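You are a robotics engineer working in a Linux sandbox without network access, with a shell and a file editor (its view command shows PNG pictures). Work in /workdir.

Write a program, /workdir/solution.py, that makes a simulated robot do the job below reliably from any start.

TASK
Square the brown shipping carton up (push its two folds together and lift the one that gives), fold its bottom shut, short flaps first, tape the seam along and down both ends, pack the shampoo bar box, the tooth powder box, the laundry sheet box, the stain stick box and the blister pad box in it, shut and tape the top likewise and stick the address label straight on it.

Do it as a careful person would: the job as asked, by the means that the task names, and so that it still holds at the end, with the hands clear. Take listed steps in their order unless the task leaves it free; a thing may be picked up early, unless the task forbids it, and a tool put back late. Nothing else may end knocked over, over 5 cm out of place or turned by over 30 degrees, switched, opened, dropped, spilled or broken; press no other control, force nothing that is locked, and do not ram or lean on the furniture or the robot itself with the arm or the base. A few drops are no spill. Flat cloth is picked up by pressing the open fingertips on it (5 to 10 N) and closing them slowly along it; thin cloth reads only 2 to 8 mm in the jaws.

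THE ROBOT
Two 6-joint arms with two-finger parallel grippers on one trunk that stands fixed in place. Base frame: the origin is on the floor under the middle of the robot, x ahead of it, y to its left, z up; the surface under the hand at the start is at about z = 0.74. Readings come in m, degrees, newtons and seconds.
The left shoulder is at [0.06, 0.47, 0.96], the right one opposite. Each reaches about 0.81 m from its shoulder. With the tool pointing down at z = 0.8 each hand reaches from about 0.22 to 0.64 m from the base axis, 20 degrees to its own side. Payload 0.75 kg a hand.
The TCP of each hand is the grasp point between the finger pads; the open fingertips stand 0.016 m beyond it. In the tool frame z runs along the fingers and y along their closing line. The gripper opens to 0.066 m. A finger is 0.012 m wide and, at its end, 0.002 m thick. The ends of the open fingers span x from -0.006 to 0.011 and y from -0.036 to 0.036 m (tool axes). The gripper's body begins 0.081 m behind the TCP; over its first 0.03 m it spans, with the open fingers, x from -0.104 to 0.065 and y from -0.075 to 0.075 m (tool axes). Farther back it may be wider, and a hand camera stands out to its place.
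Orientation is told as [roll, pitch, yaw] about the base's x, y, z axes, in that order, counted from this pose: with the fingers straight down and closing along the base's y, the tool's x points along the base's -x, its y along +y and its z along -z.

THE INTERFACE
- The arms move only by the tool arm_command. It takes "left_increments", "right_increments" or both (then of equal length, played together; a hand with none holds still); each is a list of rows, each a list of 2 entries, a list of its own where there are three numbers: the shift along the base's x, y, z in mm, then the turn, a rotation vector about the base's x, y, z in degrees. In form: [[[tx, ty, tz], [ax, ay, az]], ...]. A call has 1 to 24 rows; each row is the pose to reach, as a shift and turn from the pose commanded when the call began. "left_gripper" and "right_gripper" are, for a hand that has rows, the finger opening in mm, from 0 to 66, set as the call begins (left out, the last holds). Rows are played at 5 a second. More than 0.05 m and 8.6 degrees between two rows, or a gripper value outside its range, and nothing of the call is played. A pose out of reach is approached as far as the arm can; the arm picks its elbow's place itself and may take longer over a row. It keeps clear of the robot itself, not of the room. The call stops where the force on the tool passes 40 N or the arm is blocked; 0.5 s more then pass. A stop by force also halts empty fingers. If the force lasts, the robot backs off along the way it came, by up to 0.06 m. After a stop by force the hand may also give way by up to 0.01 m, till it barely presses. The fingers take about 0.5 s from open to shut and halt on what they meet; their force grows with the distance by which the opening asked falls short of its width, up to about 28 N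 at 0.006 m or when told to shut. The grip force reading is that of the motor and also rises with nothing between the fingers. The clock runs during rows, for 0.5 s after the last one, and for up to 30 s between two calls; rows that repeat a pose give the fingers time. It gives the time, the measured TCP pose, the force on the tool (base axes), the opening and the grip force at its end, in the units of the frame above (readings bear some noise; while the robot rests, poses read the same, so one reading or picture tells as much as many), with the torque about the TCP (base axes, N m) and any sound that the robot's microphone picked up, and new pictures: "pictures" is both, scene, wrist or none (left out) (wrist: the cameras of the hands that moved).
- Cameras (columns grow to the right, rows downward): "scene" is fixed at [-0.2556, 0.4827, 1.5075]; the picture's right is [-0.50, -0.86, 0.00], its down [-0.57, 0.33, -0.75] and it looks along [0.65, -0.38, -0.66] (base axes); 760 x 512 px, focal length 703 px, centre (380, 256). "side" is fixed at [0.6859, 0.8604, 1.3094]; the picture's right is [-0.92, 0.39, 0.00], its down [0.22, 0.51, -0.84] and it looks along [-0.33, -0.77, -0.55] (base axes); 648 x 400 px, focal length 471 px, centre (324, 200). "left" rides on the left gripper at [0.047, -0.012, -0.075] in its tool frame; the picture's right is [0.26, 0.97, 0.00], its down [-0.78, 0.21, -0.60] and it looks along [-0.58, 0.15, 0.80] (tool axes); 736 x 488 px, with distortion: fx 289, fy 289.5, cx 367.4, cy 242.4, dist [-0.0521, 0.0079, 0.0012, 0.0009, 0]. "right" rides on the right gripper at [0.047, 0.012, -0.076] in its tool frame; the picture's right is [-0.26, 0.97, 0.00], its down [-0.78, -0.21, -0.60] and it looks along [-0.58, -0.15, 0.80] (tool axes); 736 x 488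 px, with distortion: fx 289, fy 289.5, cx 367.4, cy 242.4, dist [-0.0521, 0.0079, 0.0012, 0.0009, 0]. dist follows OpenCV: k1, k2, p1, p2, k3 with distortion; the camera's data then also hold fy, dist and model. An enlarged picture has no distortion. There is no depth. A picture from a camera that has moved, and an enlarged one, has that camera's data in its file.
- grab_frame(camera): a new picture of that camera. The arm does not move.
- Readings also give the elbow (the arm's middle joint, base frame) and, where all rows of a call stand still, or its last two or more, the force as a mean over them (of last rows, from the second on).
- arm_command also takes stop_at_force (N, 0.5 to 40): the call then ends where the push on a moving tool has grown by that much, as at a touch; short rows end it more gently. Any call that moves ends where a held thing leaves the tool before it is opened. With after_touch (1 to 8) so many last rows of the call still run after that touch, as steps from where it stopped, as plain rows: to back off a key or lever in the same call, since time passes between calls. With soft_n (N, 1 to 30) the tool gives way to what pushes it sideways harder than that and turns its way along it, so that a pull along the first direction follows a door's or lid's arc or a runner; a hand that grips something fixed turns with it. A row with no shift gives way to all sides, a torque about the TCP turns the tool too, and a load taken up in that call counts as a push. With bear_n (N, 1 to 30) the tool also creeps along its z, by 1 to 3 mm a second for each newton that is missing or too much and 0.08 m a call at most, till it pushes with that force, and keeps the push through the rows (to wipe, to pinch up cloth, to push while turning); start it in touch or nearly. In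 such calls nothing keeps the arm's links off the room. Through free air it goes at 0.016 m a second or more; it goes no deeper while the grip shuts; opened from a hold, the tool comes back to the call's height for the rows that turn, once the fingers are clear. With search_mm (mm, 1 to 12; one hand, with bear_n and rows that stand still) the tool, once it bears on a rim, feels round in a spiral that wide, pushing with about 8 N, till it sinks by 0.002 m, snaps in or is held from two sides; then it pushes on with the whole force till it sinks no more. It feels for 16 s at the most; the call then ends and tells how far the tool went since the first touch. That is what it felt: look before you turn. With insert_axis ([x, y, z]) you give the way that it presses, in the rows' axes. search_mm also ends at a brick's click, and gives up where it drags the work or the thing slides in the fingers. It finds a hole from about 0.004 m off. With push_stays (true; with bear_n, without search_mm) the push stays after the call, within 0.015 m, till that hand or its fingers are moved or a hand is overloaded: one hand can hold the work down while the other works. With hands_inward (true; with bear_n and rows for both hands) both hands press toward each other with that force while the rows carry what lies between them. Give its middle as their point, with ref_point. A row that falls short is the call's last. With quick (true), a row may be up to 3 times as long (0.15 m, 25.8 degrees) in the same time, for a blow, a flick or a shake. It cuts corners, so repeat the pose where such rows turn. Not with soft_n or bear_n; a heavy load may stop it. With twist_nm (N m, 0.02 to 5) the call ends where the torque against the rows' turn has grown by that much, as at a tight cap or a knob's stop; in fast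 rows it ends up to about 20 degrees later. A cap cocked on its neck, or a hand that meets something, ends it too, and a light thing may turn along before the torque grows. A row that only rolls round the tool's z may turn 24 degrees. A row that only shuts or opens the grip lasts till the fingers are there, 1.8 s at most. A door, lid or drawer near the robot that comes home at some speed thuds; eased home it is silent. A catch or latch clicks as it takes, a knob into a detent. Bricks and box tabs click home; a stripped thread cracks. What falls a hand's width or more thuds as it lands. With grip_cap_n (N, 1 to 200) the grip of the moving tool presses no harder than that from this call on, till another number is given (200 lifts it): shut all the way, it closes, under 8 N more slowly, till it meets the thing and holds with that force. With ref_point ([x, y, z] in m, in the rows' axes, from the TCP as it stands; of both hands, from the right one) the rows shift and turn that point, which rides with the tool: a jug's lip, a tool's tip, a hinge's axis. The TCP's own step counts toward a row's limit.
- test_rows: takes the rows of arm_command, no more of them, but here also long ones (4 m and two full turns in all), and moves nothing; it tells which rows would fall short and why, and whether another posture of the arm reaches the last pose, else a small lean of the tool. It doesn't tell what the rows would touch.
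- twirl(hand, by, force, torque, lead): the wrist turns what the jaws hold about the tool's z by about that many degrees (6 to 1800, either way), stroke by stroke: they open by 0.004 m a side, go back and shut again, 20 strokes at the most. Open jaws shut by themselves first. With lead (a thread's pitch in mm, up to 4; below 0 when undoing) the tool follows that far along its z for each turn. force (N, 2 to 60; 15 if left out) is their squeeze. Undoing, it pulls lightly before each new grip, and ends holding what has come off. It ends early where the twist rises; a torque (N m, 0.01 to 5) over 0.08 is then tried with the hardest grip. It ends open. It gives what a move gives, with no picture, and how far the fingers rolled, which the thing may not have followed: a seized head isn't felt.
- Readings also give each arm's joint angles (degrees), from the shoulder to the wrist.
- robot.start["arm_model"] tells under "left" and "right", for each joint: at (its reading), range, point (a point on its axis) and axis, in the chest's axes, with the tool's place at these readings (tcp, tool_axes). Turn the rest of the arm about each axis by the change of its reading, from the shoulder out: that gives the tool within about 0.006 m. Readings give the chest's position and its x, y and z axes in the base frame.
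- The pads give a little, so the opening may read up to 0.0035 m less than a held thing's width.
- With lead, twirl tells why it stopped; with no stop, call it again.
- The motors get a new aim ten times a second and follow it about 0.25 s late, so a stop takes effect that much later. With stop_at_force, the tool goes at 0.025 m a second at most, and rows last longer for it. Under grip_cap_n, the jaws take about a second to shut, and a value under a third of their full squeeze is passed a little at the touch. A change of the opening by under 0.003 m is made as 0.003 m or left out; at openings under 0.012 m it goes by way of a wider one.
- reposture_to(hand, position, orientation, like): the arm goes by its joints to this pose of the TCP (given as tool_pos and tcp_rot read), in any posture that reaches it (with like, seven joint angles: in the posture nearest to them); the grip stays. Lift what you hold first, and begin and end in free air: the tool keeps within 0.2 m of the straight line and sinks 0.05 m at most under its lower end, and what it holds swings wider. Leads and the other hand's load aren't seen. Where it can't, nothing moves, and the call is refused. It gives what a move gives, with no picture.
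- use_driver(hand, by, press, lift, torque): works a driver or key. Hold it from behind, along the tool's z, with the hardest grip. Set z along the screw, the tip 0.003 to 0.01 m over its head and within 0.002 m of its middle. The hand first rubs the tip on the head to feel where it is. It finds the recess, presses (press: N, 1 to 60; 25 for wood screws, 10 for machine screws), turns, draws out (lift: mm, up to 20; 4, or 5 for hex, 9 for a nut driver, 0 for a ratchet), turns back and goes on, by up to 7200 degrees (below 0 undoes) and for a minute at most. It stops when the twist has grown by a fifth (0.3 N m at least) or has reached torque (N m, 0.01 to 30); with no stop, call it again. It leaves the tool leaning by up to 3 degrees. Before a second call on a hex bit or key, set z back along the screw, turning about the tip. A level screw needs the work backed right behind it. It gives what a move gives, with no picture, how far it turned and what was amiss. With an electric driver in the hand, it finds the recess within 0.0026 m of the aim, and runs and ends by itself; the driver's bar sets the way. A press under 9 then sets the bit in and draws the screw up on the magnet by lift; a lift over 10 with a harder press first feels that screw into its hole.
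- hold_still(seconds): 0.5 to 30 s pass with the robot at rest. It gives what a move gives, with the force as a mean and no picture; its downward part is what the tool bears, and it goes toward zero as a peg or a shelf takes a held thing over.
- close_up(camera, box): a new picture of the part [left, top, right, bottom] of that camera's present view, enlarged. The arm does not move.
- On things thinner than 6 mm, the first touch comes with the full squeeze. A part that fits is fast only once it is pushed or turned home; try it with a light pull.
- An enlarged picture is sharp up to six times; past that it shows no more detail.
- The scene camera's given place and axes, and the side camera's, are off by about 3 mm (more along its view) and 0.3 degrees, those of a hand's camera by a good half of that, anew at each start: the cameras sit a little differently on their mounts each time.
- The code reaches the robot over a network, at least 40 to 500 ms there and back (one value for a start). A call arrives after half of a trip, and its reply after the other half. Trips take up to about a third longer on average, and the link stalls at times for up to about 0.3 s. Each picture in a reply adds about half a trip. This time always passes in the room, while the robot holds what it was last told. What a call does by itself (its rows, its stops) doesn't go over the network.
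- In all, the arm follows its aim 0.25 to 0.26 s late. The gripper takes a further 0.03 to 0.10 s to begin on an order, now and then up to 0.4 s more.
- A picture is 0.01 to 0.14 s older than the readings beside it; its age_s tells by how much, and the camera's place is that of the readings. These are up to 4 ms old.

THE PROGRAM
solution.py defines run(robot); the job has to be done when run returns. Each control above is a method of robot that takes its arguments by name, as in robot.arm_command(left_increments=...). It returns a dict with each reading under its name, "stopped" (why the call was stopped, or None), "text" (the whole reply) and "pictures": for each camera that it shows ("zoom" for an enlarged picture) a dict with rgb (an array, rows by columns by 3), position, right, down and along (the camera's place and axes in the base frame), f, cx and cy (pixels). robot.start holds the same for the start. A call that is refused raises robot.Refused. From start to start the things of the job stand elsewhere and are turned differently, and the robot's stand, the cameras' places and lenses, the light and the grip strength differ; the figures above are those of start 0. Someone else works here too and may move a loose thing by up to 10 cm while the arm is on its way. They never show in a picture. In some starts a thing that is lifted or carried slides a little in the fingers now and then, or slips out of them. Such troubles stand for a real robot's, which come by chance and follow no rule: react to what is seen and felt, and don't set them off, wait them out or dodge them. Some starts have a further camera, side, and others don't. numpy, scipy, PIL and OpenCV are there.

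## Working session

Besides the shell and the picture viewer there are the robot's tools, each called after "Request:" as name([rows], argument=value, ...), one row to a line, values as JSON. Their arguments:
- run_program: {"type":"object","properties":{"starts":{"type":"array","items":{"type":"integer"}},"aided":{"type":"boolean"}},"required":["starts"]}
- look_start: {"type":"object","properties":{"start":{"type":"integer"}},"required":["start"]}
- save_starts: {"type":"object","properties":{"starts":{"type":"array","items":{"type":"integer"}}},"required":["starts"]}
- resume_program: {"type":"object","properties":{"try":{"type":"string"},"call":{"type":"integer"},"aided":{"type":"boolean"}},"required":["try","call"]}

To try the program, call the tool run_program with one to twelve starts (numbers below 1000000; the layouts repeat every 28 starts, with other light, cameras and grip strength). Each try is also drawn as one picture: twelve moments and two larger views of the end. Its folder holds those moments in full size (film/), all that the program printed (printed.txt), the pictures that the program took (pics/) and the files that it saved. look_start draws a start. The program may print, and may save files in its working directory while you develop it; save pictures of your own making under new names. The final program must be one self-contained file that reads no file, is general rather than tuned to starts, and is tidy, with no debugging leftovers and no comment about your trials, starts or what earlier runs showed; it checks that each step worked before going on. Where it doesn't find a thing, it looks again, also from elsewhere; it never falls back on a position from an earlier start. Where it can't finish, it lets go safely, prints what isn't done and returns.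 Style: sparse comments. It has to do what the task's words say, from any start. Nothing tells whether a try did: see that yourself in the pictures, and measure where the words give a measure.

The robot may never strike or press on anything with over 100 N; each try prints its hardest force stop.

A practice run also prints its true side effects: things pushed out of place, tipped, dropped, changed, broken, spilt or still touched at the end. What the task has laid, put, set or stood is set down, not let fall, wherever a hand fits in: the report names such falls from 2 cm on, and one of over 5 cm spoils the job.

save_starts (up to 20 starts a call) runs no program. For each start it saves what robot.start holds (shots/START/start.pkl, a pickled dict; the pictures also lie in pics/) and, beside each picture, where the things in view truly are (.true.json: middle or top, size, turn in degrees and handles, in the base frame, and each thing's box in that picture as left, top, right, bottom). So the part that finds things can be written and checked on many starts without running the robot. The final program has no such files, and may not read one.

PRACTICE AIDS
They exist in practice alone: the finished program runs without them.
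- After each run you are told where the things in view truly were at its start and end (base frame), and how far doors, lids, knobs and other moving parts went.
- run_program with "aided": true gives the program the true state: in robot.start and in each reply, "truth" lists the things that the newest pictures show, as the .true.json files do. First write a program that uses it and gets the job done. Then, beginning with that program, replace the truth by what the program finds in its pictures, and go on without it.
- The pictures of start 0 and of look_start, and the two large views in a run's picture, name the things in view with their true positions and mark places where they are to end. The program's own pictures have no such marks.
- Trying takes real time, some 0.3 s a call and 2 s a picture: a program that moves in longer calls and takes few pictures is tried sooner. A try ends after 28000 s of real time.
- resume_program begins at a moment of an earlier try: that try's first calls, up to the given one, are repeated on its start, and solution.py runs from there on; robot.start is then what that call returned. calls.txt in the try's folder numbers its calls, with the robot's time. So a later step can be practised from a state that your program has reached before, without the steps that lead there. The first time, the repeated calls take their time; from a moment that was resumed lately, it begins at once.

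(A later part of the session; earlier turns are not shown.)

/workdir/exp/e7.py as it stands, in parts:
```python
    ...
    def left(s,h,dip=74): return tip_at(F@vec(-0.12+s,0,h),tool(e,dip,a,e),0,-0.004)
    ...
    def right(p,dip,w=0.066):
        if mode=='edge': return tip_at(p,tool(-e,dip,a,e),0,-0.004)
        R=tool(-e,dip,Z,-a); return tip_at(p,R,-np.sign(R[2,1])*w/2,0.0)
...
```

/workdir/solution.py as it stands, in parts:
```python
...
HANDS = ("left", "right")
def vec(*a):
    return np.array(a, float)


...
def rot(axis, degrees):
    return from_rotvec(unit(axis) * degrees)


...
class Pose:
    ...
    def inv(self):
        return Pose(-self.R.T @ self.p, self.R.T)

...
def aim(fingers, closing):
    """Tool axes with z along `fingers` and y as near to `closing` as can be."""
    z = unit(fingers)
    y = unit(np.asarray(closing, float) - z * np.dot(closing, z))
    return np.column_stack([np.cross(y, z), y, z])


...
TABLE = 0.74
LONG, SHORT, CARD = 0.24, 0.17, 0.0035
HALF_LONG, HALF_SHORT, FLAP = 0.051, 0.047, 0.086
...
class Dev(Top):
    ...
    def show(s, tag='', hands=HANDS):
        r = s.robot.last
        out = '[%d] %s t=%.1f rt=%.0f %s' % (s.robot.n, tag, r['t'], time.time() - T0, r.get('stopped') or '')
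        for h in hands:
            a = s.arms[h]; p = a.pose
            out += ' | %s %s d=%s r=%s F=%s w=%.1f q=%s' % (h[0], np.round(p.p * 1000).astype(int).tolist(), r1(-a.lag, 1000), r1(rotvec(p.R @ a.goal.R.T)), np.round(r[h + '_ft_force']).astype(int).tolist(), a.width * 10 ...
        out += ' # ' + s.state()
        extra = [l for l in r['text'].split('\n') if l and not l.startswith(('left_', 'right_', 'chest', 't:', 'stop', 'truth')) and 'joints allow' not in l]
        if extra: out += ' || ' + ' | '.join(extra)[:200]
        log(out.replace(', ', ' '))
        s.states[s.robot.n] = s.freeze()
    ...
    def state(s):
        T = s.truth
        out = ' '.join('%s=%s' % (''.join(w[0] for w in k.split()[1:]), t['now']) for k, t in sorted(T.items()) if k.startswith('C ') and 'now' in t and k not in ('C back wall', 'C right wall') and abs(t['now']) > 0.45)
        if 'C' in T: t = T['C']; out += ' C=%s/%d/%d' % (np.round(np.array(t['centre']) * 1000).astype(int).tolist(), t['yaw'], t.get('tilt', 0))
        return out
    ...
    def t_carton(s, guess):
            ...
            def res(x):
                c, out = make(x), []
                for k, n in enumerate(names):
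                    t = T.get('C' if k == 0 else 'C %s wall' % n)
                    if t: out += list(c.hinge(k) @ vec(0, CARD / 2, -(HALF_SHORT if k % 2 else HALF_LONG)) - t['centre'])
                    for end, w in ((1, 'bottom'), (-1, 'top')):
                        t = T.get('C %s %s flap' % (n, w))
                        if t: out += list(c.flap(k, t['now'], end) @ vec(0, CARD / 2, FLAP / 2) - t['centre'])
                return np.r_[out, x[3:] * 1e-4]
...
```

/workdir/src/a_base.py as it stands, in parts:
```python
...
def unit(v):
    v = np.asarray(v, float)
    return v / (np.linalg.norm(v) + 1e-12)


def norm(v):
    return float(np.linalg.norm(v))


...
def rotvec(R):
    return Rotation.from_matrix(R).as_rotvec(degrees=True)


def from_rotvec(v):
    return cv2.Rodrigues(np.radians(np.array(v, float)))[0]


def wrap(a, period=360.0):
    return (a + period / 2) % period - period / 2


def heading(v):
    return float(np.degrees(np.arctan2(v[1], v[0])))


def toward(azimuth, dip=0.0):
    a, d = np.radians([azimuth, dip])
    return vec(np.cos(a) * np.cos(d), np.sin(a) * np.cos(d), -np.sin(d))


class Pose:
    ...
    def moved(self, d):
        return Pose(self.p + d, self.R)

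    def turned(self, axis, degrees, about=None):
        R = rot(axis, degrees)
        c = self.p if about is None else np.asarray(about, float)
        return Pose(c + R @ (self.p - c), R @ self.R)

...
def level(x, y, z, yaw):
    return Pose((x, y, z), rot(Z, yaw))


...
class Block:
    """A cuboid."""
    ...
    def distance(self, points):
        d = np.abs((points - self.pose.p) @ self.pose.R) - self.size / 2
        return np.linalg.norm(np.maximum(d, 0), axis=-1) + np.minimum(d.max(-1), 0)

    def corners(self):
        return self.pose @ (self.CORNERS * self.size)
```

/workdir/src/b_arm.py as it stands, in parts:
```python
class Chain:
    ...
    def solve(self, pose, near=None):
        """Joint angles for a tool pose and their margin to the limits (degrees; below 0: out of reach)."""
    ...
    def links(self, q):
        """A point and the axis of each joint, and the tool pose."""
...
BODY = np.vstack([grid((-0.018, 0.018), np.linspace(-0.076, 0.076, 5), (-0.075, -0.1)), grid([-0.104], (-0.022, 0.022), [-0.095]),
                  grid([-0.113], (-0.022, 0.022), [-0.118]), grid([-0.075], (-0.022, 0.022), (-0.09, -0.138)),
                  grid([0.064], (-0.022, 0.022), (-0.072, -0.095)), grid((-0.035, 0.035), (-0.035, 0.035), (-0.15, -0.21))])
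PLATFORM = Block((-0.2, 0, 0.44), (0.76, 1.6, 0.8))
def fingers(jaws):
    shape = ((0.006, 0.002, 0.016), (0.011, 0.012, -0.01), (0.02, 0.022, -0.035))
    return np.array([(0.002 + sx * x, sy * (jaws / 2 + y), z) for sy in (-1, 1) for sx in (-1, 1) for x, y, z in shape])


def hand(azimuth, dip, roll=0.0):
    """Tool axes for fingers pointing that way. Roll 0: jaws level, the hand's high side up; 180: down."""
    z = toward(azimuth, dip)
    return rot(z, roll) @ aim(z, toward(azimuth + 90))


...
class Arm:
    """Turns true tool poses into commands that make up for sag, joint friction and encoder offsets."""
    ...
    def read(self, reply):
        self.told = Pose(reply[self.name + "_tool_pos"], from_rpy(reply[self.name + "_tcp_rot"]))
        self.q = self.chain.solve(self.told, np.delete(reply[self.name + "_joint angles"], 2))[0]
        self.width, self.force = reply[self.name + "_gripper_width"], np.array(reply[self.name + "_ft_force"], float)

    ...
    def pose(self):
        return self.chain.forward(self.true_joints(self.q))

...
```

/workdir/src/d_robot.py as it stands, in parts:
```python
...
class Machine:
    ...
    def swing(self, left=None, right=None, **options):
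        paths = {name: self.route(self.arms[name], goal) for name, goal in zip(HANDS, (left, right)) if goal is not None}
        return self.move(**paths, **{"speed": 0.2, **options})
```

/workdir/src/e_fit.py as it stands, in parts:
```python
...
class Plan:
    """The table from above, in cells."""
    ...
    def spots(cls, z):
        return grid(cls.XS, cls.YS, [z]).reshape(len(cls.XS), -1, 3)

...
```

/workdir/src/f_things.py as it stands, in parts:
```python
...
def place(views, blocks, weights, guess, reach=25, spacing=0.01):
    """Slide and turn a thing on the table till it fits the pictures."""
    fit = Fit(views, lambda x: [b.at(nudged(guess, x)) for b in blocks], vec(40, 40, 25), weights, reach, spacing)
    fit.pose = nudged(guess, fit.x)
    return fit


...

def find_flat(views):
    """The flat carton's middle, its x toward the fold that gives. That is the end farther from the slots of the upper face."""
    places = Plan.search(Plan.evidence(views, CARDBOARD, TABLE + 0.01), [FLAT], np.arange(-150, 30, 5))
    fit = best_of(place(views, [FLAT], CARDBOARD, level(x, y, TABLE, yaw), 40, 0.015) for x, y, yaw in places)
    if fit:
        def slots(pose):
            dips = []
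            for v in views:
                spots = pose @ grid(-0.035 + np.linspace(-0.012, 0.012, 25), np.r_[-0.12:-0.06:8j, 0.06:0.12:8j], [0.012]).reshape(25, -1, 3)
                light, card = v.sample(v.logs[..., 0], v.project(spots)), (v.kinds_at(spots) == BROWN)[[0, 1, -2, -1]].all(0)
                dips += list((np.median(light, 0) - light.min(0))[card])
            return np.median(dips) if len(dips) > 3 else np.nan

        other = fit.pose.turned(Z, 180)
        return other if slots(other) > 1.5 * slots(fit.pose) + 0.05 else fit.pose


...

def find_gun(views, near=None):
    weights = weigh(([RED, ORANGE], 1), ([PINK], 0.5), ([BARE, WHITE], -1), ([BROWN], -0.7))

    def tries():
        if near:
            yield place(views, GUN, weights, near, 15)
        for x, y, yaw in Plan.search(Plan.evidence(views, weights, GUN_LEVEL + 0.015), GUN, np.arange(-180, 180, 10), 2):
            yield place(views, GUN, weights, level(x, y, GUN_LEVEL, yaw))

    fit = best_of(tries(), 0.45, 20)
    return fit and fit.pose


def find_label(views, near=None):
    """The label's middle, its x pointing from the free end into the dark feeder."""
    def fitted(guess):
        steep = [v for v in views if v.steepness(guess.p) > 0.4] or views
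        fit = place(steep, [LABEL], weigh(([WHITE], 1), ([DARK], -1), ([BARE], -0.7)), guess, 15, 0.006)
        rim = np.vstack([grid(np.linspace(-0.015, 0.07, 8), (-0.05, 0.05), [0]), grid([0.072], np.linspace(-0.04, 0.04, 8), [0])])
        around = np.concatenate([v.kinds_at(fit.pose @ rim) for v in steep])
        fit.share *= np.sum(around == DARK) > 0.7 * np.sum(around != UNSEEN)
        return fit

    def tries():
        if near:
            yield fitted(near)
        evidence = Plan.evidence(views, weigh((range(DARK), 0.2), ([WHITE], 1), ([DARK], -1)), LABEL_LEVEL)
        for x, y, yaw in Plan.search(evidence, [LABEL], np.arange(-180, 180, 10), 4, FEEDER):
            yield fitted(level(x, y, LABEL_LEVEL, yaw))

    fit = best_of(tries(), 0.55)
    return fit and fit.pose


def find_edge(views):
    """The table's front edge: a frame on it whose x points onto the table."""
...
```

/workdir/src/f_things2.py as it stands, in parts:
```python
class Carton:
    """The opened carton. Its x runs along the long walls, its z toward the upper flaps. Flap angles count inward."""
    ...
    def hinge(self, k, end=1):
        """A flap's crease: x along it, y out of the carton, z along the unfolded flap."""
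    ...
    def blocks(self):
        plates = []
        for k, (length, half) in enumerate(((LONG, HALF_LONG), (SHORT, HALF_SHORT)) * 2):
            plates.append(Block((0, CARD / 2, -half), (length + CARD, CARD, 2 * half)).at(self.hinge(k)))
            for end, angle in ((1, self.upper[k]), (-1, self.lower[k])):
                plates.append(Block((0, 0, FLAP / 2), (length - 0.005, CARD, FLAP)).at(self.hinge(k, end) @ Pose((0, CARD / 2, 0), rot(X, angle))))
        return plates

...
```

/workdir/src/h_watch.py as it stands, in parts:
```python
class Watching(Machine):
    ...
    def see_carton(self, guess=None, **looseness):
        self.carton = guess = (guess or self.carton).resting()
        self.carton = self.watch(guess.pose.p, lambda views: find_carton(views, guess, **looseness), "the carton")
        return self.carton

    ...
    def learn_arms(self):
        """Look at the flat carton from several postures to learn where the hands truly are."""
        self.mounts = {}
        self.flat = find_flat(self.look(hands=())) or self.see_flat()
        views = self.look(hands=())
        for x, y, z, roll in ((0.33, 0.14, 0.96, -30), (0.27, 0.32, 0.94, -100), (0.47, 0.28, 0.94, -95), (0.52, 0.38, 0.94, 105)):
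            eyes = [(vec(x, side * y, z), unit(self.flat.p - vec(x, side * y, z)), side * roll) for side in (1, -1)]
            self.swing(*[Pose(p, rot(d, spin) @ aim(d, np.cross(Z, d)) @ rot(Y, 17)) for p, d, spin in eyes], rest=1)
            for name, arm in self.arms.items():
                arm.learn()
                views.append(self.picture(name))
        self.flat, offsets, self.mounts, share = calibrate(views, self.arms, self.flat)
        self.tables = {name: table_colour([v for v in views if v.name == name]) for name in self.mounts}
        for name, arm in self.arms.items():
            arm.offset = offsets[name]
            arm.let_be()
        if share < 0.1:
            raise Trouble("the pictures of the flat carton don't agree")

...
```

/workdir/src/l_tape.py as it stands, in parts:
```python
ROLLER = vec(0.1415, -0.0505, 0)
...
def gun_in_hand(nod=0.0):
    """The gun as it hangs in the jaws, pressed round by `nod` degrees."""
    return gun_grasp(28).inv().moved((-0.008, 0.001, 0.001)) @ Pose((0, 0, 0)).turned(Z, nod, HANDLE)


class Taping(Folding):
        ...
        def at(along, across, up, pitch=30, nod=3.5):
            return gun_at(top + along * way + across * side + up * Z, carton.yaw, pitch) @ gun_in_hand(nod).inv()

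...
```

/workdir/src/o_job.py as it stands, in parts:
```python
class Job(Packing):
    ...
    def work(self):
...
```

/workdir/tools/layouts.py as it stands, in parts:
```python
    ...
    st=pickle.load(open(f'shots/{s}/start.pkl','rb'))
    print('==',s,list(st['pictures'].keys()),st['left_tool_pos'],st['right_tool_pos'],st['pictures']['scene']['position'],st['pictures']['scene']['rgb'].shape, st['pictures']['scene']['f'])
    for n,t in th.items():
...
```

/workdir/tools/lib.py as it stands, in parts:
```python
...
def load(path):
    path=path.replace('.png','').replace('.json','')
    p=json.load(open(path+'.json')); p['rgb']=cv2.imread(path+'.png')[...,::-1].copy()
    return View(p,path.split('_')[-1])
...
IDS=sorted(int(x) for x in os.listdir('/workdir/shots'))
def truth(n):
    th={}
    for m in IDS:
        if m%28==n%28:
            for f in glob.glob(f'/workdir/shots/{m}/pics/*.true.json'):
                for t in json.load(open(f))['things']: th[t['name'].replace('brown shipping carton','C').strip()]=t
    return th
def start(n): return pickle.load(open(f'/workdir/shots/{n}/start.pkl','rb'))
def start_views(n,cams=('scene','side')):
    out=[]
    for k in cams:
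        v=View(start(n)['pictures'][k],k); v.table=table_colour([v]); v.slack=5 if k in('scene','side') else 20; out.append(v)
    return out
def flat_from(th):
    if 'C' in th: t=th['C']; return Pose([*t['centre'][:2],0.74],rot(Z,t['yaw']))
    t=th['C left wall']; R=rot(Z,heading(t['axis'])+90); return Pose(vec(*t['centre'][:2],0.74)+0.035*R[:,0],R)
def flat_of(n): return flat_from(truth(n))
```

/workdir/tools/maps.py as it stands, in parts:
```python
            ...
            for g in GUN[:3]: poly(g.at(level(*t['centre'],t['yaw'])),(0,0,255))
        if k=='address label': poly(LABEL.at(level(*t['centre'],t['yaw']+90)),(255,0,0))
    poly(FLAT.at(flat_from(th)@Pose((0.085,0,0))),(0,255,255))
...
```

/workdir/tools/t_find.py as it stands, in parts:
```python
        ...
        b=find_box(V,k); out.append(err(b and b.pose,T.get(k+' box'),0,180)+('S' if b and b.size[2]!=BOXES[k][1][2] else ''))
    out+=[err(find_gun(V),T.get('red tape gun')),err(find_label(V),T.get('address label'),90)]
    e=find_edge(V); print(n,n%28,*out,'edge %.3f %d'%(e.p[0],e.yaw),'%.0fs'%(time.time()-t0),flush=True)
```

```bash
            options.append((margin < 5, np.abs(q - high).sum(), q.tolist()))
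        return np.array(min(options)[2]), high

    def take_gun(self):
        arm = self.right
        self.see_gun()
        gun, grasp = self.gun, self.gun @ gun_grasp(44)
        low, high = self.over_gun(grasp)
        self.swing(right=high, grip={"right": 60})
        self.swing(right=low, speed=0.12)
        self.move(right=grasp.moved(0.03 * Z))
        self.settle(arm)
        self.move(right=grasp, speed=0.05)
        self.move(grip={"right": 0}, rest=3)
        if not 0.012 < arm.width < 0.03:
            raise Trouble("the jaws missed the gun's handle")
        self.gun_place, self.gun, held = self.gun_place or gun, None, gun_in_hand()
        arm.load, arm.point, arm.cargo = [(-3.4 * Z, held @ vec(0.02, 0, 0))], held @ ROLLER, "gun"
        self.move(right=grasp.moved(0.07 * Z), speed=0.06)
        self.swing(right=high, speed=0.12)

    def carry_gun(self, pose):
        """Turn the gun about its middle on the way, so that it sweeps little room."""
        middle = Pose(gun_in_hand().p)
        start, end = self.right.goal @ middle, pose @ middle
        self.move(right=[start.blend(end, s).moved(0.04 * np.sin(np.pi * s) * Z) @ middle.inv() for s in np.linspace(0, 1, 13)[1:]])

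    def put_gun(self):
        arm = self.right
        grasp = self.gun_place @ Pose((0, 0, 0)).turned(Z, 2.5, HANDLE) @ gun_grasp(44)
        low, high = self.over_gun(grasp)
        self.carry_gun(arm.chain.forward(high))
        self.swing(right=low, speed=0.12)
        self.move(right=grasp.moved(0.04 * Z), speed=0.04)
        arm.load = []
        self.move(right=grasp.moved(0.002 * Z), speed=0.04)
        self.move(grip={"right": 60}, rest=2)
        self.gun, arm.cargo = self.gun_place, None
        self.move(right=grasp.moved(0.07 * Z))
        self.swing(right=high, speed=0.12)

    def unwind(self, spots, **options):
        """Take the roller to one spot after the other till tape is heard to come off the roll."""
        before = self.rips
        for pose in spots:
            self.move(right=pose, speed=0.04, **options)
            if self.rips > before:
                return True
        return False

    def draw_tape(self):
        """Lay a strip from the middle of the seam to its right end and down the wall. Gives how many steps stayed silent."""
        arm, carton = self.right, self.carton
        way, side, top = carton.pose.R[:, 0], carton.pose.R[:, 1], carton.pose @ (TOP * Z)

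        def at(along, across, up, pitch=30, nod=3.5):
            return gun_at(top + along * way + across * side + up * Z, carton.yaw, pitch) @ gun_in_hand(nod).inv()

        wall = lambda out, across, up: at(LONG / 2 + out, across, up, 14, -4)
        self.carry_gun(at(0.08, -0.02, 0.09))
        self.move(right=[at(0.01, -0.02, 0.08), at(-0.02, -0.02, 0.04)])
        self.settle(arm, within=0.002)
        arm.point = gun_in_hand(3.5) @ ROLLER
        heard = [self.unwind([at(-0.02, -0.02, 0.012), at(-0.02, 0, 0.012), at(-0.02, 0.008, 0.009), at(-0.02, -0.01, 0.006)], push={"right": -5 * Z})]
        for u in np.arange(0, 0.105, 0.02):
            heard.append(self.unwind([at(u, 0, 0.012), at(u + 0.007, 0, 0.009), at(u - 0.012, 0.01, 0.008), at(u, -0.01, 0.008)]))
        self.move(right=at(0.113, 0, 0.012), speed=0.04)
        self.move(right=at(0.113, 0, 0.04), push={"right": 0}, speed=0.06)
        self.move(right=[at(0.16, -0.01, 0.035), wall(0.04, -0.015, -0.02), wall(0.016, -0.015, -0.02)], speed=0.07)
        arm.point = gun_in_hand(-4) @ ROLLER
        self.move(push={"right": -6.5 * way})
        heard.append(self.unwind([wall(0.016, 0, h) for h in (-0.012, -0.006, 0, 0.006)] + [wall(0.012, 0, -0.012), wall(0.012, 0, -0.024)]))
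        first = (arm.goal @ arm.point - top)[2]
        for h in (first - 0.02, first - 0.04):
            heard.append(self.unwind([wall(0.016, 0, h), wall(0.014, 0, h - 0.007), wall(0.012, 0.008, h + 0.01), wall(0.012, -0.008, h)]))
        self.move(right=arm.goal.moved(0.02 * way), push={"right": 0}, speed=0.04)
        self.move(right=at(0.19, 0, 0.06, 40, -4), speed=0.08)
        return heard.count(False)

    def tape_half(self):
        if not self.left.push.any():
            self.hold_seam()
        self.take_gun()
        self.draw_tape()
        self.leave_seam()
        self.put_gun()
        self.see_carton(flaps=(8, 2, 8, 2))
E
cat > src/m_turn.py <<'E'
def round_corners(pose, corner, out=0.0, up=0.0):
    """Each hand's jaws astride one of two opposite upright edges."""
    way = pose.R @ unit(np.sign(corner))
    return [tip_at(pose @ (side * corner) + side * (out - 0.011) * way + (HALF_LONG - 0.018 + up) * Z,
                   aim(toward(-50 * side, 77), -side * np.cross(Z, way))) for side in (1, -1)]


class Turning(Taping):
    def shove(self, turn=0.0):
        """Bring the carton to the work place, caught by two opposite edges, and turn it half round if `turn` is -180."""
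        goal = self.place.yaw + turn
        for _ in range(6):
            start = self.carton.pose
            todo, shift = wrap(goal - start.yaw + 100) - 100, (self.place.p - start.p) * (1, 1, 0)
            if abs(todo) < 7 and norm(shift) < 0.025:
                self.carton = self.carton.but(pose=start.turned(Z, -turn), upper=np.roll(self.carton.upper, 2 * bool(turn)))
                return
            todo += np.clip(todo / 2, -5, 5)
            corners = grid((-1, 1), (-1, 1), [0]) * (LONG / 2 + CARD, SHORT / 2 + CARD, 0)
            bearings = np.array([heading(start.R @ c) for c in corners])
            turns = np.clip(bearings + todo, 35, 150) - bearings
            k = np.argmin(np.abs(turns - todo) + 1e3 * (np.abs(bearings - 95) > 62) + 0.01 * np.abs(bearings - 90))
            pose = lambda s: start.turned(Z, s * turns[k]).moved(s * shift)
            at = lambda s, **where: round_corners(pose(s), corners[k], **where)
            self.touch_with((0.0025, 0, 0.016))
            self.swing(*at(0, out=0.012, up=0.07), grip=each(56))
            self.both([at(0, out=0.012), at(0)], speed=0.06)
            self.both([at(s) for s in np.linspace(0, 1, 9)[1:]], speed=0.08)
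            self.both([at(1, out=0.012), at(1, out=0.012, up=0.07)], speed=0.1)
            self.see_carton(self.carton.but(pose=pose(0.95)))
        raise Trouble("the carton can't be turned")

    def roll_over(self, start, end, spot, dip):
        """Squeeze the carton's ends between the fingertips and roll it on by a quarter turn. They grip only when nearly square to the card."""
        def at(pose, out=0.0, up=0.0):
            return [(pose @ tip_at(vec(side * (LONG / 2 + CARD + out), 0.049, spot), hand(90 + 90 * side, dip, 180))).moved(up * Z) for side in (-1, 1)]

        aloft = lambda s: self.carton.but(pose=start.blend(end, s)).resting().pose.moved(0.022 * Z)
        squeeze = lambda pose, force: {"left": force * pose.R[:, 0], "right": -force * pose.R[:, 0]}
        self.touch_with((0.0025, 0, 0.016))
        self.swing(*at(start, 0.025, 0.03), grip=each(42))
        self.move(*at(start, 0.015))
        self.settle(self.left, self.right)
        self.move(*at(start), speed=0.03)
        self.move(push=squeeze(start, 8))
        self.both([at(aloft(0))], speed=0.04)
        self.both([at(aloft(s)) for s in np.linspace(0, 1, 10)[1:]], speed=0.08, turn=30, push=squeeze(end, 8))
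        self.both([at(end)], speed=0.03)
        self.move(push=each(0))
        self.both([at(end, 0.018), at(end, 0.025, 0.03)], speed=0.08)

    def lay_over(self):
        lying = self.carton.but(pose=self.place.moved(-0.03 * X).turned(-Y, 90)).resting()
        self.roll_over(self.carton.pose, lying.pose, 0.028, 6)
        self.see_carton(lying)

    def set_upright(self):
        upright = Carton(self.place, lower=SHUT).resting()
        self.roll_over(self.carton.pose, upright.pose.turned(-Y, 180), -0.058, -11)
        self.see_carton(upright)
E
cat > src/n_pack.py <<'E'
def stowed(carton, box, grip, end, roll):
    """Where the hand sets a box down in the carton: in a corner, leaning by `roll`, or across the others."""
    pose = Pose((0, 0, 0), rot(X, roll) if end else rot(Z, 22))
    body = pose @ grip @ BODY
    low, high = body.min(0), body.max(0)
    along = np.clip(end * (0.105 - box.size[0] / 2 - 0.005 * (end > 0)), -0.108 - low[0], 0.108 - high[0])
    floor = -0.045 if end else -0.01
    return carton.pose @ pose.moved((along, -(low[1] + high[1]) / 2, floor - Block(pose, box.size).corners()[:, 2].min())) @ grip


class Packing(Turning):
    def stow(self, box, grip, jaws, end, roll):
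        arm = self.left

        def entry():
            inside, (way, side, _) = stowed(self.carton, box, grip, end, roll), self.carton.pose.R.T
            mouth = inside.moved((0.865 - inside.p[2]) * Z - 0.003 * np.sign(roll) * side)
            overs = [mouth.moved(0.115 * Z).turned(side, -lean).moved(-0.0012 * lean * way * (end > 0)) for lean in range(0, 25, 4)]
            return inside, mouth, next((p for p in overs if arm.chain.solve(p)[1] > 12), overs[-1])

        self.move(arm.goal.moved((0.97 - arm.goal.p[2]) * Z))
        self.swing(entry()[2])
        self.settle(arm, within=0.002)
        self.glance()
        inside, mouth, over = entry()
        self.move([over, mouth], speed=0.1)
        self.move(inside.moved(0.04 * Z), speed=0.06)
        self.set_down(arm, inside, min(jaws, box.size[1] + 0.013))
        self.move([inside.moved(0.04 * Z), mouth, over], speed=0.12)

    def pack(self, name):
        self.zones = [Block((0, 0, 0), (0.33, 0.33, 0.1)).at(self.place)]
        for _ in range(4):
            self.find_boxes()
            way = self.handy(name, self.boxes[name])
            if way:
                self.pick(self.left, name, *way)
                return self.stow(*way, *STOWAGE[name][2:])
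            self.put_aside([name])
        raise Trouble(f"the {name} box can't be taken")

    def take_label(self):
        arm = self.right
        self.see_label()
        grasps = [self.label @ tip_at(vec(-0.039, 0, 0), hand(0, dip, 90)) for dip in (20, 25, 30)]
        grasp, way = next((g for g in grasps if np.all(np.array(arm.room(g, 0.03, self.obstacles()[:3])) > (0.008, 5))), grasps[-1]), self.label.R[:, 0]
        arm.point = vec(0.0025, 0, 0.016)
        self.swing(right=grasp.moved(0.1 * Z - 0.035 * way), grip={"right": 30})
        self.move(right=grasp.moved(-0.035 * way))
        self.settle(arm, tries=2)
        self.move(right=grasp, speed=0.04)
        self.move(grip={"right": 0}, rest=4)
        self.move(right=[grasp.moved(0.015 * Z - 0.01 * way), grasp.moved(0.05 * Z - 0.03 * way)], speed=0.035)
        self.move(right=grasp.moved(0.12 * Z - 0.03 * way), speed=0.06)

    def stick_label(self):
        """Lay the label beside the tape, far end first, and dab it down."""
        self.take_label()
        spot = self.carton.pose @ Pose((0, -0.04, TOP))
        at = lambda back, up, dip: spot @ tip_at(vec(0.039 + back, 0, up), hand(180, dip, 90))
        dab = lambda u, up=0.0: spot @ tip_at(vec(u, 0, up), hand(0, 47, 180), -0.0025)
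        self.left.point = vec(-0.0025, 0, 0.016)
        self.swing(dab(-0.1, 0.07), at(-0.018, 0.1, 20), grip={"left": 50}, speed=0.12)
        self.settle(self.right)
        self.move(right=[at(-0.018, 0.052, 20), at(-0.012, 0.04, 21), at(-0.005, 0.025, 23), at(0, 0.008, 25)], speed=0.03)
        self.move([dab(-0.045, 0.03), dab(-0.045)], speed=0.06)
        self.move(push={"left": -5 * Z})
        self.move(right=at(0, 0.013, 25), grip={"right": 12}, rest=2)
        self.move(right=at(0.025, 0.013, 25), speed=0.02)
        self.move(right=[at(0.07, 0.03, 25), at(0.15, 0.1, 25)], speed=0.06)
        for u, jaws in ((-0.015, 50), (0.015, 50), (0.045, 50), (0.045, 0), (0.015, 0), (-0.015, 0), (-0.045, 0)):
            self.move(self.left.goal.moved(0.015 * Z), push={"left": 0})
            self.move(dab(u, 0.015), grip={"left": jaws})
            self.move(dab(u), push={"left": -6 * Z}, speed=0.04)
        self.move(self.left.goal.moved(0.08 * Z), push={"left": 0})
        self.see_carton()
E
cat > src/o_job.py <<'E'
class Job(Packing):
    def __init__(self, robot):
        super().__init__(robot)
        self.gun_place = None

    def steps(self):
        def closing(side):
            return [(f"fold the {side}'s short flaps", self.fold_short), (f"bend the {side}'s long flaps in", self.break_long),
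                    (f"shut the {side}", self.shut_long), (f"tape the {side}'s first half", self.tape_half),
                    ("turn the carton", partial(self.shove, -180)), (f"tape the {side}'s second half", self.tape_half)]

        return [("learn the arms", self.learn_arms), ("find the things", self.survey), ("make room", self.make_room),
                ("square the carton up", self.open_carton), ("stand it on end", self.stand), *closing("bottom"),
                ("lay the carton over", self.lay_over), ("set it upright", self.set_upright),
                *[(f"pack the {name} box", partial(self.pack, name)) for name in STOWAGE], *closing("top"), ("stick the label on", self.stick_label)]

    def back_off(self):
        """Take the hands away from whatever they touch."""
        self.move(push=each(0), may_stop=True)
        self.move(grip={name: 60 for name, arm in self.arms.items() if not arm.cargo}, rest=2, may_stop=True, grip_cap_n=200)
        self.move(*[[arm.goal.moved(-0.03 * arm.goal.R[:, 2] + 0.01 * Z), arm.goal.moved(-0.05 * arm.goal.R[:, 2] + 0.1 * Z)]
                    for arm in self.arms.values()], speed=0.08, may_stop=True)
        for arm in self.arms.values():
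            arm.resume()

    def attempt(self, step):
        """Gives None once the step has worked, else what went wrong last."""
        for _ in range(3):
            try:
                step()
                return None
            except (Trouble, self.robot.Refused) as trouble:
                why = str(trouble)
                self.back_off()
        return why

    def work(self):
        steps = self.steps()
        for k, (_, step) in enumerate(steps):
            why = self.attempt(step)
            if why:
                print(f"Gave up: {why}. Not done:", "; ".join(what for what, _ in steps[k:]))
                return


def run(robot):
    Job(robot).work()
E
python - <<'E'
p='/workdir/src/b_arm.py'; s=open(p).read()
s=s.replace("self.load, self.held, self.push, self.point = [], [], vec(0, 0, 0), vec(0, 0, 0.016)","self.cargo, self.load, self.held, self.push, self.point = None, [], [], vec(0, 0, 0), vec(0, 0, 0.016)")
open(p,'w').write(s)
E
git -C /workdir status 2>/dev/null | head -2; cat tools/lg.sh tools/zm.sh tools/ckpt.py; ls runs | tail -3; ls runs/058_start9 runs/058_start9/pics | head -30
```

```text
#!/bin/bash
# lg.sh run start tail [width] [sed-extra]
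cd /workdir; r=$(printf "runs/%03d_start%d" $1 $2); echo $r; tail -5 $r/printed.txt; grep -v '] picture' $r/log.txt | sed -e 's/stopped in row \([0-9]* (.\).*measured one/STOP \1/' -e 's/ r=\[[^]]*\]//g' -e 's/ w=[0-9.]* q=\[[^]]*\]//g' -e 's/ rt=[0-9]*//' -e 's/  */ /g' -e "${5:-s/xxx//}" | tail -${3:-30} | cut -c1-${4:-220}
#!/bin/bash
# zm.sh run start [cols] [scale] [glob]
cd /workdir; rm -f view/m.png; r=$(printf "runs/%03d_start%d" $1 $2); python tools/mont.py view/m.png ${3:-3} ${4:-0.6} $r/pics/${5:-*zoom}.png
"""ckpt.py RUN START CALL [...] -> exp/state.py"""
import sys,pickle,glob
a=list(map(int,sys.argv[1:])); out={}
for r,s,c in zip(a[::3],a[1::3],a[2::3]):
    d=glob.glob('/workdir/runs/%03d_start%d*'%(r,s))[0]
    st=pickle.load(open(d+'/states.pkl','rb'))
    k=max(n for n in st if n<=c); x=st[k]; x['n']=c; out[s]=x; print(d,k)
open('/workdir/exp/state.py','w').write('STATES = %r\n'%out)
057_start9
058_start9
059_start9
runs/058_start9:
calls.txt
film
film.png
log.txt
pics
printed.txt
rec.pkl
solution.py
states.pkl

runs/058_start9/pics:
492_side.json
492_side.png
493_scene.json
493_scene.png
494_side.json
494_side.png
495_side.json
495_side.png
496_scene.json
496_scene.png
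502_right.json
502_right.png
504_zoom.json
504_zoom.png
506_zoom.json
506_zoom.png
507_side.json
507_side.png
```

```bash
cd /workdir && cp exp/dev.py old/dev_060.py && cat > exp/dev.py <<'E'
import json, pickle, time, sys, base64, copy, traceback
from scipy.optimize import least_squares
T0 = time.time()
LOG = open('log.txt', 'w')
HELP, UNTIL, STATES = True, None, {}
def log(*a):
    print(*a, file=LOG, flush=True)
np.set_printoptions(precision=4, suppress=True, linewidth=200)
def r1(v, k=1): return np.round(np.array(v) * k, 1).tolist()
def r0(v, k=1): return np.round(np.array(v) * k).astype(int).tolist()
def caller():
    f = sys._getframe(2)
    while f.f_code.co_name in ('move', 'both', 'swing', 'settle', 'feel', 'unwind', 'carry_gun', '<lambda>', 'watch'): f = f.f_back
    return '%s:%d' % (f.f_code.co_name, f.f_lineno - f.f_code.co_firstlineno)
class Spy:
    def __init__(s, robot): s.r = robot; s.start = robot.start; s.Refused = robot.Refused; s.n = 0; s.truth = {}; s.age = {}; s.last = robot.start; s.note(robot.start)
    def note(s, r):
        for t in r.get('truth') or []:
            k = t['name'].replace('brown shipping carton', 'C').strip(); s.truth[k] = t; s.age[k] = s.n
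        if 'left_tool_pos' in r: s.last = r
    def __getattr__(s, name):
        def f(**k):
            r = getattr(s.r, name)(**k); s.n += 1; s.note(r)
            return r
        return f
class Dev(Job):
    def __init__(s, robot):
        spy = Spy(robot)
        if STATES:
            spy.start = dict(robot.start, pictures={c: spy.grab_frame(camera=c)['pictures'][c] for c in ('scene', 'side')})
        super().__init__(spy); s.truth = s.robot.truth; s.states = {}; s.err = vec(0, 0, 0); s.cases = []; s.k0 = 0
        for name in ('find_flat', 'find_carton', 'find_box', 'find_gun', 'find_label', 'calibrate'): globals()[name] = s.checked(name, globals()[name])
        if STATES: s.thaw(STATES[min(STATES, key=lambda k: norm(s.fixed['scene'].pose.p - k))])
    def freeze(s):
        arms = {h: {k: v for k, v in vars(a).items() if k not in ('chain', 'told', 'q', 'width', 'force')} for h, a in s.arms.items()}
        own = {k: v for k, v in vars(s).items() if k not in ('robot', 'arms', 'left', 'right', 'fixed', 'states', 'cases', 'truth', 'bare')}
        def plain(v):
            if isinstance(v, (Pose, Block, Carton)): return (type(v).__name__, plain(vars(v)))
            if isinstance(v, np.ndarray): return ('arr', v.tolist())
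            if isinstance(v, dict): return {k: plain(x) for k, x in v.items()}
            if isinstance(v, (list, tuple)): return [plain(x) for x in v]
            return v.item() if isinstance(v, np.generic) else v
        bare = base64.b64encode(np.packbits(s.bare)).decode() if hasattr(s, 'bare') else None
        return plain(dict(arms=arms, own=own, n=s.robot.n, truth=s.truth, bare=bare, cam=s.fixed['scene'].pose.p))
    def thaw(s, state):
        def back(v):
            if isinstance(v, tuple):
                if v[0] == 'arr': return np.array(v[1])
                o = object.__new__(globals()[v[0]]); vars(o).update(back(v[1])); return o
            if isinstance(v, dict): return {k: back(x) for k, x in v.items()}
            return [back(x) for x in v] if isinstance(v, list) else v
        state = back(state)
        for h, a in s.arms.items(): vars(a).update(state['arms'][h])
        vars(s).update(state['own']); s.robot.n += state['n']
        if state['bare']: s.bare = np.unpackbits(np.frombuffer(base64.b64decode(state['bare']), np.uint8))[:len(Plan.XS) * len(Plan.YS)].reshape(len(Plan.XS), -1) > 0
        for k, v in state['truth'].items(): s.truth.setdefault(k, v); s.robot.age.setdefault(k, 0)
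    def steps(s):
        all = super().steps()
        def wrapped(k, what, step):
            def f():
                s.k0 = k; s.states[s.robot.n] = s.freeze()
                log('==== [%d] %d %s t=%.0f' % (s.robot.n, k, what, s.robot.last['t'])); s.done()
                try: step()
                except (Trouble, s.robot.Refused) as e:
                    log('!!!! [%d] %s: %s' % (s.robot.n, what, str(e)[:200])); raise
            return f
        return [(what, wrapped(k, what, step)) for k, (what, step) in enumerate(all)][s.k0:UNTIL]
    def show(s, tag='', hands=HANDS):
        r = s.robot.last
        out = '[%d] %s %s' % (s.robot.n, tag, r.get('stopped') or '')
        for h in hands:
            a = s.arms[h]; p = a.pose
            out += ' | %s %s d=%s r=%s F=%s w=%.1f q=%s' % (h[0], r0(p.p, 1000), r1(-a.lag, 1000), r1(rotvec(p.R @ a.goal.R.T)), r0(r[h + '_ft_force']), a.width * 1000, r0(a.q))
        out += ' # ' + s.state()
        if s.right.cargo == 'gun': out += s.t_roller()
        extra = [l for l in r['text'].split('\n') if l and not l.startswith(('left_', 'right_', 'chest', 't:', 'stop', 'truth')) and 'joints allow' not in l]
        if extra: out += ' || ' + ' | '.join(extra)[:200]
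        log(out.replace(', ', ' '))
    def move(s, left=None, right=None, **k):
        try: return super().move(left, right, **k)
        finally: s.show(caller(), [h for h, p in zip(HANDS, (left, right)) if p is not None or h in (k.get('grip') or {}) or h in (k.get('push') or {})])
    def picture(s, *a, **k):
        v = super().picture(*a, **k); v.n = s.robot.n
        return v
    def state(s):
        T = s.truth; end = 'top' if s.k0 > 12 else 'bottom'
        out = 'f=' + '/'.join('%.0f' % T['C %s %s flap' % (k, end)]['now'] if 'C %s %s flap' % (k, end) in T else '?' for k in ('front', 'right', 'back', 'left'))
        if 'C left wall' in T: out += ' c=%.0f' % T['C left wall']['now']
        if 'C' in T: t = T['C']; out += ' C=%s/%d/%d' % (r0(t['centre'], 1000), t['yaw'], t.get('tilt', 0))
        return out
    def true_flat(s):
        th = s.truth
        if 'C' in th and s.robot.age['C'] >= s.robot.n - 6 or 'C left wall' not in th: t = th['C']; F = level(*t['centre'][:2], 0.74, t['yaw'])
        else: t = th['C left wall']; R = rot(Z, heading(t['axis']) + 90); F = Pose(vec(*t['centre'][:2], 0.74) + 0.035 * R[:, 0], R)
        return F @ Pose((0.085, 0, 0))
    def true_carton(s, guess):
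        T = {k: t for k, t in s.truth.items() if s.robot.age[k] > s.robot.n - 4}; names = ['front', 'right', 'back', 'left']
        th = next((t['now'] if 'back' not in k else 180 - t['now'] for k, t in T.items() if k.endswith('wall')), s.truth['C left wall']['now'])
        best = None
        for S in (np.eye(3), rot(Z, 180), rot(X, 180), rot(Y, 180)):
            def make(x): return Carton(Pose(guess.pose.p + x[:3], from_rotvec(x[3:]) @ guess.pose.R @ S), th)
            def res(x):
                c, out = make(x), []
                for k, n in enumerate(names):
                    t = T.get('C' if k == 0 else 'C %s wall' % n)
                    if t: out += list(c.hinge(k) @ vec(0, CARD / 2, -(HALF_SHORT if k % 2 else HALF_LONG)) - t['centre'])
                    for end, w in ((1, 'bottom'), (-1, 'top')):
                        t = T.get('C %s %s flap' % (n, w))
                        if t: out += list(c.hinge(k, end) @ Pose((0, CARD / 2, 0), rot(X, t['now'])) @ vec(0, 0, FLAP / 2) - t['centre'])
                return np.r_[out, x[3:] * 1e-4]
            f = least_squares(res, np.zeros(6), x_scale=[.001] * 3 + [1] * 3, max_nfev=8)
            if best is None or f.cost < best[0].cost: best = f, make(f.x), S
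        f, c, S = best
        ang = {e: [s.truth.get('C %s %s flap' % (n, w), {'now': 0})['now'] for n in names] for e, w in ((1, 'bottom'), (-1, 'top'))}
        order = [(0, -1, 0), (1, 0, 0), (0, 1, 0), (-1, 0, 0)]
        perm = [order.index(tuple(np.rint(S @ o).astype(int))) for o in order]; e = int(round(S[2, 2]))
        return Carton(Pose(c.pose.p, c.pose.R @ S), th if e > 0 else 180 - th, np.array(ang[e])[perm], np.array(ang[-e])[perm])
    def checked(s, name, f):
        def g(views, *a, **k):
            t0 = time.process_time(); got = f(views, *a, **k); dt = time.process_time() - t0
            want, what, T = None, name, s.truth
            if not T: log('  see', name, 'none' if not got else ''); s.keep(name, views, a, k, None); return got
            if name == 'calibrate':
                F = s.true_flat(); s.err = (got[0].p - F.p)
                log('  cal', r1(s.err, 1000), r1(got[0].yaw - F.yaw), 'share %.2f' % got[3], [r1(o) for o in got[1].values()]); s.keep(name, views, (None, a[1]), k, F)
                return got
            if name == 'find_flat': want = s.true_flat()
            if name == 'find_carton': want = s.true_carton(a[0])
            if name == 'find_gun' and 'red tape gun' in T: t = T['red tape gun']; want = level(*t['centre'], t['yaw'])
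            if name == 'find_label' and 'address label' in T: t = T['address label']; want = level(*t['centre'], t['yaw'] + 90)
            if name == 'find_box':
                what = k.get('name') or a[0]; t = T.get(what + ' box'); near = a[1] if len(a) > 1 else None
                if t: want = Block(level(*t['centre'], t['yaw'] + (180 if near and abs(wrap(t['yaw'] - near.pose.yaw)) > 90 else 0)), BOXES[what][1])
            s.keep(name, views, a[:2], k, want)
            if want is None: log('  see', what, 'no truth', bool(got)); return got
            want = copy.copy(want); P = lambda o: getattr(o, 'pose', o)
            if isinstance(want, Pose): want = want.moved(s.err)
            else: want.pose = want.pose.moved(s.err)
            out = '  see %s %s/%.0f ' % (what, r0(P(want).p, 1000), P(want).yaw); bad = not got
            if got:
                d, turn = P(got).p - P(want).p, wrap(P(got).yaw - P(want).yaw, 180 if name == 'find_box' else 360)
                out += 'err %s/%.1f' % (r1(d, 1000), turn); bad = norm(d) > 0.015 or abs(turn) > 8
                if name == 'find_carton': out += ' corner %.0f(%.0f) flaps %s(%s)' % (got.corner, want.corner, r0(got.upper), r0(want.upper))
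            log(out, 'BAD' if got and bad else 'NONE' if bad else '', '%.1fs' % dt)
            return want if bad and HELP and (name != 'find_carton' or norm(rotvec(want.pose.R.T @ a[0].pose.R) * (abs(a[0].pose.R[2]) < 0.5)) < 15) else got
        return g
    def keep(s, name, views, a, k, want):
        def plain(v):
            if isinstance(v, (Pose, Block, Carton)): return (type(v).__name__, {k: plain(x) for k, x in vars(v).items()})
            return [plain(x) for x in v] if isinstance(v, (list, tuple)) else v
        meta = [{k: plain(x) for k, x in vars(v).items() if k in ('n', 'name', 'pose', 'slack', 'table', 'hidden', 'q', 'mount')} for v in views]
        s.cases.append(dict(f=name, step=s.k0, views=meta, a=plain(a), k=k, want=plain(want), err=s.err, truth=dict(s.truth)))
    def done(s):
        pickle.dump(s.states, open('states.pkl', 'wb')); pickle.dump(s.cases, open('cases.pkl', 'wb'))
    def t_roller(s):
        g = s.truth.get('red tape gun')
        if not g or s.robot.age['red tape gun'] < s.robot.n or not s.carton: return ''
        P = s.right.pose; c = P.inv() @ (np.array(g['centre']) + s.err); a = P.R.T @ unit(np.array(g['centre']) - g['handles'][0])
        dip, side = np.degrees(np.arctan2(-a[0], a[2])), np.degrees(np.arcsin(a[1])) - 9.9
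        L = s.carton.pose.inv() @ P @ Pose(c, aim(toward(0, dip), Y).T @ rot(Z, side))
        return ' held=%s/%.0f/%.0f roller=%s' % (r0(c, 1000), dip, side, r0(L @ ROLLER - TOP * Z, 1000))
def run(robot):
    d = Dev(robot)
    try: d.work()
    except Exception: log(traceback.format_exc()); print('CRASH')
    finally: d.states[d.robot.n] = d.freeze(); d.done(); log('end', d.robot.n, d.robot.last['t'], time.time() - T0)
E
cat > tools/mock.py <<'E'
"""Kinematic dry run of src/: python3 tools/mock.py START..."""
exec(open('/workdir/tools/lib.py').read())
VERB=os.environ.get('V')
def r0(v, k=1): return np.round(np.array(v) * k).astype(int).tolist()
def caller():
    f = sys._getframe(2); sw=False
    while f.f_code.co_name in ('move', 'both', 'swing', 'settle', 'feel', 'unwind', 'carry_gun', '<lambda>', '<listcomp>','watch','command'):
        sw|=f.f_code.co_name=='swing'; f = f.f_back
    return '%s:%d' % (f.f_code.co_name, f.f_lineno - f.f_code.co_firstlineno),sw
class Robot:
    class Refused(Exception): pass
    def __init__(s,n): s.start=start(n); s.t=0; s.n=0
    def arm_command(s,**a):
        s.n+=1; s.t+=0.2*len(a.get('left_increments') or a['right_increments'])+0.7
        return dict(text='',heard='rip')
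WORLD=json.load(open('/workdir/tools/world.json'))
real_command,real_read=Arm.command,Arm.read
def read(arm,reply):
    if 'left_tool_pos' in reply: return real_read(arm,reply)
    arm.q=arm.aim.copy()
Arm.read=read
def command(arm,pose):
    before=arm.aim.copy(); out=real_command(arm,pose); job.check(arm,pose,before); return out
Arm.command=command
class Sim(Job):
    def __init__(s,n):
        super().__init__(Robot(n)); s.n=n; s.said={}; s.low={}
    def note(s,tag,what,value,text=''):
        k=(tag,what)
        if k not in s.said or value<s.said[k][0]: s.said[k]=(value,text)
    def check(s,arm,pose,before):
        tag,sw=caller(); tag+=arm.name[0]
        q,m=arm.chain.solve(pose,arm.aim)
        if m<2: s.note(tag,'limit',m,r0(q))
        if np.abs(arm.aim-before).max()>30: s.note(tag,'jump',-np.abs(arm.aim-before).max(),r0(before)+r0(arm.aim))
        pts=lambda a,p,q: np.vstack([np.linspace(*a.chain.links(q)[0][[4,2]],6),p@np.vstack([BODY,fingers(a.width),*[b.corners() for b in a.held]])])
        P=pts(arm,pose,q); R=np.r_[[0.035]*6,np.zeros(len(P)-6)]
        if arm.cargo=='gun' and not tag.startswith(('take','put')):
            G=np.vstack([b.at(pose@gun_in_hand()).corners() for b in GUN_HULL]); P=np.vstack([P,G]); R=np.r_[R,np.zeros(len(G))]
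        things={'platform':[PLATFORM],**{k[:2]:[b] for k,b in s.boxes.items()}}
        if s.gun and not tag.startswith(('take_gun','put_gun')): things['gun']=[b.at(s.gun) for b in GUN_HULL]
        if s.label and not tag.startswith('take_label'): things['feeder']=[FEEDER.at(s.label)]
        if s.carton and (sw or tag.startswith(('pick','put_','take'))): things['carton']=s.carton.blocks()
        for k,bs in things.items():
            if tag.startswith(('pick','nudge','put_aside','set_down')) and len(k)==2 and not sw: continue
            d=min((b.distance(P)-R).min() for b in bs)
            if d<0.004: s.note(tag,k,d*1000)
        if P[6:6+len(BODY),2].min()<TABLE+0.004: s.note(tag,'table',1000*(P[6:6+len(BODY),2].min()-TABLE))
        o=s.left if arm is s.right else s.right; Q=pts(o,o.goal,o.aim)
        d=(np.linalg.norm(P[:,None]-Q,axis=2)-R[:,None]-np.r_[[0.035]*6,np.zeros(len(Q)-6)]).min()
        if d<0.025: s.note(tag,'arms',d*1000)
        if s.carton and not tag.startswith(('pick','put_','take','set_down','nudge')):
            for p in P[P[:,2]<TABLE+0.09]:
                k=tuple(r0((p-s.place.p)[:2]/0.03)); s.low[k]=min(s.low.get(k,9),p[2]-TABLE)
    def move(s,left=None,right=None,**k):
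        ok=super().move(left,right,**k); tag=caller()[0]
        for h,w in (k.get('grip') or {}).items():
            s.arms[h].width=w/1000
            if w==0 and tag.startswith('pick'): s.arms[h].width=sys._getframe(1).f_locals['box'].size[1]
            if w==0 and tag.startswith('take_gun'): s.arms[h].width=0.02
        return ok
    def feel(s,*arms,first=0.006,**k): s.move(**{a.name:a.goal.moved(-first*Z) for a in arms}); return True
    def picture(s,name,*a,**k): s.robot.t+=0.5; s.robot.n+=1; return None
    def learn_arms(s): s.flat=flat_of(s.n)@Pose((0.085,0,0))
    def survey(s):
        th=truth(s.n); w=WORLD[str(s.n%28)]
        s.edge=level(w['edge'],0,TABLE,0); s.gun=level(*w['gun'][:2],GUN_LEVEL,w['gun'][2]); t=th['address label']; s.label=level(*t['centre'],t['yaw']+90)
        s.boxes={k:Block(level(*th[k+' box']['centre'],th[k+' box']['yaw']),BOXES[k][1]) for k in BOXES}
        P=Plan.spots(TABLE); s.bare=(P[...,0]>w['edge'])&(P[...,1]<max(b.pose.p[1] for b in s.boxes.values())+0.08)
        for b in s.boxes.values(): s.bare&=b.distance(P)>0.01
        s.swing(*[Pose((*p, 1.03), hand(0, 90)) for p in ((0.48, 0.28), (0.46, -0.42))])
    def nudge(s,box):
        super().nudge(box); k=next(k for k,b in s.boxes.items() if b is box); s.events.append('nudge '+k[:2])
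        out=heading(box.pose.p-s.left.chain.shoulder); skew=wrap(box.pose.yaw-out,180); pose=level(*box.pose.p,out+skew)
        s.boxes[k]=Block(pose.turned(Z,-np.sign(skew)*38,pose@vec(-box.size[0]/3,0,0)),box.size)
    def pick(s,arm,name,*a):
        if caller()[0].startswith('put_aside') or sys._getframe(1).f_code.co_name=='put_aside': s.events.append(arm.name[0]+':'+name[:2])
        return super().pick(arm,name,*a)
    def drag(s,f,g): s.events.append('drag%s/%d'%(r0((g.p-f.p)[:2],100),g.yaw-f.yaw)); super().drag(f,g)
    def back_off(s): raise SystemExit
    def attempt(s,step):
        t=s.robot.t
        try: step()
        except Trouble as e: return str(e)
        if VERB: print('  %s %.0fs'%(getattr(step,'func',step).__name__,s.robot.t-t))
find_flat=lambda v: job.flat
find_carton=lambda v,g,**k: g
find_box=lambda v,name,near=None,mask=1: near
find_gun=find_label=lambda v,near=None: near
if __name__=='__main__':
  for n in map(int,sys.argv[1:]):
    job=Sim(n); job.events=[]; t0=time.time(); job.work()
    print('==',n,'place',r0(job.place.p[:2],100),'berth',r0(job.berth.p[:2],100),*job.events,'| calls',job.robot.n,'t %.0f'%job.robot.t,'cpu %.0f'%(time.time()-t0))
    print('   ','; '.join('%s %s %.0f%s'%(*k,v[0],' %s'%v[1] if VERB and v[1] else '') for k,v in job.said.items()),flush=True)
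    if os.environ.get('LOW'):
        for i in range(8,-9,-1): print('%3d'%(3*i),' '.join('%2d'%(1000*job.low[i,j]) if (i,j) in job.low else ' .' for j in range(14,-15,-1)))
E
cat > tools/mkworld.py <<'E'
exec(open('/workdir/tools/lib.py').read())
W={}
for n in range(28):
    t=truth(n).get('red tape gun'); g=None; es=[]
    for m in IDS:
        if m%28==n:
            V=start_views(m); es.append(find_edge(V).p[0]); g=g or (None if t else find_gun(V))
    W[n]=dict(edge=float(np.median(es)),gun=[*t['centre'][:2],t['yaw']] if t else g and [*np.round(g.p[:2],3).tolist(),round(g.yaw)]); print(n,W[n])
json.dump(W,open('/workdir/tools/world.json','w'))
E
python tools/mkworld.py
```

```text
0 {'edge': 0.2220000000000001, 'gun': [0.514, -0.303, -3]}
1 {'edge': 0.2300000000000001, 'gun': [0.351, -0.403, 20]}
2 {'edge': 0.2240000000000001, 'gun': [0.406, -0.264, 10.0]}
3 {'edge': 0.2600000000000001, 'gun': [0.466, -0.323, 10]}
4 {'edge': 0.2580000000000001, 'gun': [0.469, -0.345, 12]}
5 {'edge': 0.21000000000000008, 'gun': [0.411, -0.33, 12]}
6 {'edge': 0.21600000000000008, 'gun': [0.488, -0.369, -3]}
7 {'edge': 0.18200000000000005, 'gun': [0.428, -0.295, 1]}
8 {'edge': 0.2220000000000001, 'gun': [0.469, -0.242, -3]}
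9 {'edge': 0.30000000000000016, 'gun': [0.566, -0.255, 7]}
10 {'edge': 0.2560000000000001, 'gun': [0.491, -0.158, 17.0]}
11 {'edge': 0.30600000000000016, 'gun': [0.517, -0.241, 10.0]}
12 {'edge': 0.30800000000000016, 'gun': [0.523, -0.298, 11]}
13 {'edge': 0.2500000000000001, 'gun': [0.46, -0.541, 12.0]}
14 {'edge': 0.17600000000000005, 'gun': [0.378, -0.308, 19.0]}
15 {'edge': 0.2580000000000001, 'gun': [0.467, -0.188, 8]}
16 {'edge': 0.2280000000000001, 'gun': [0.498, -0.207, 3.0]}
17 {'edge': 0.2300000000000001, 'gun': [0.196, 0.106, 94]}
18 {'edge': 0.21800000000000008, 'gun': [0.516, -0.308, 10]}
19 {'edge': 0.3600000000000002, 'gun': [0.65, -0.163, 13]}
20 {'edge': 0.22000000000000008, 'gun': [0.543, -0.231, -6]}
21 {'edge': 0.30800000000000016, 'gun': [0.524, -0.174, 8]}
22 {'edge': 0.2560000000000001, 'gun': [0.467, -0.349, 11]}
23 {'edge': 0.20800000000000007, 'gun': [0.44, -0.284, -3.0]}
24 {'edge': 0.2280000000000001, 'gun': [0.417, -0.341, 10.0]}
25 {'edge': 0.2560000000000001, 'gun': [0.47, -0.243, 9]}
26 {'edge': 0.2480000000000001, 'gun': [0.389, -0.216, 10]}
27 {'edge': 0.2240000000000001, 'gun': [0.494, -0.168, 23.0]}
```

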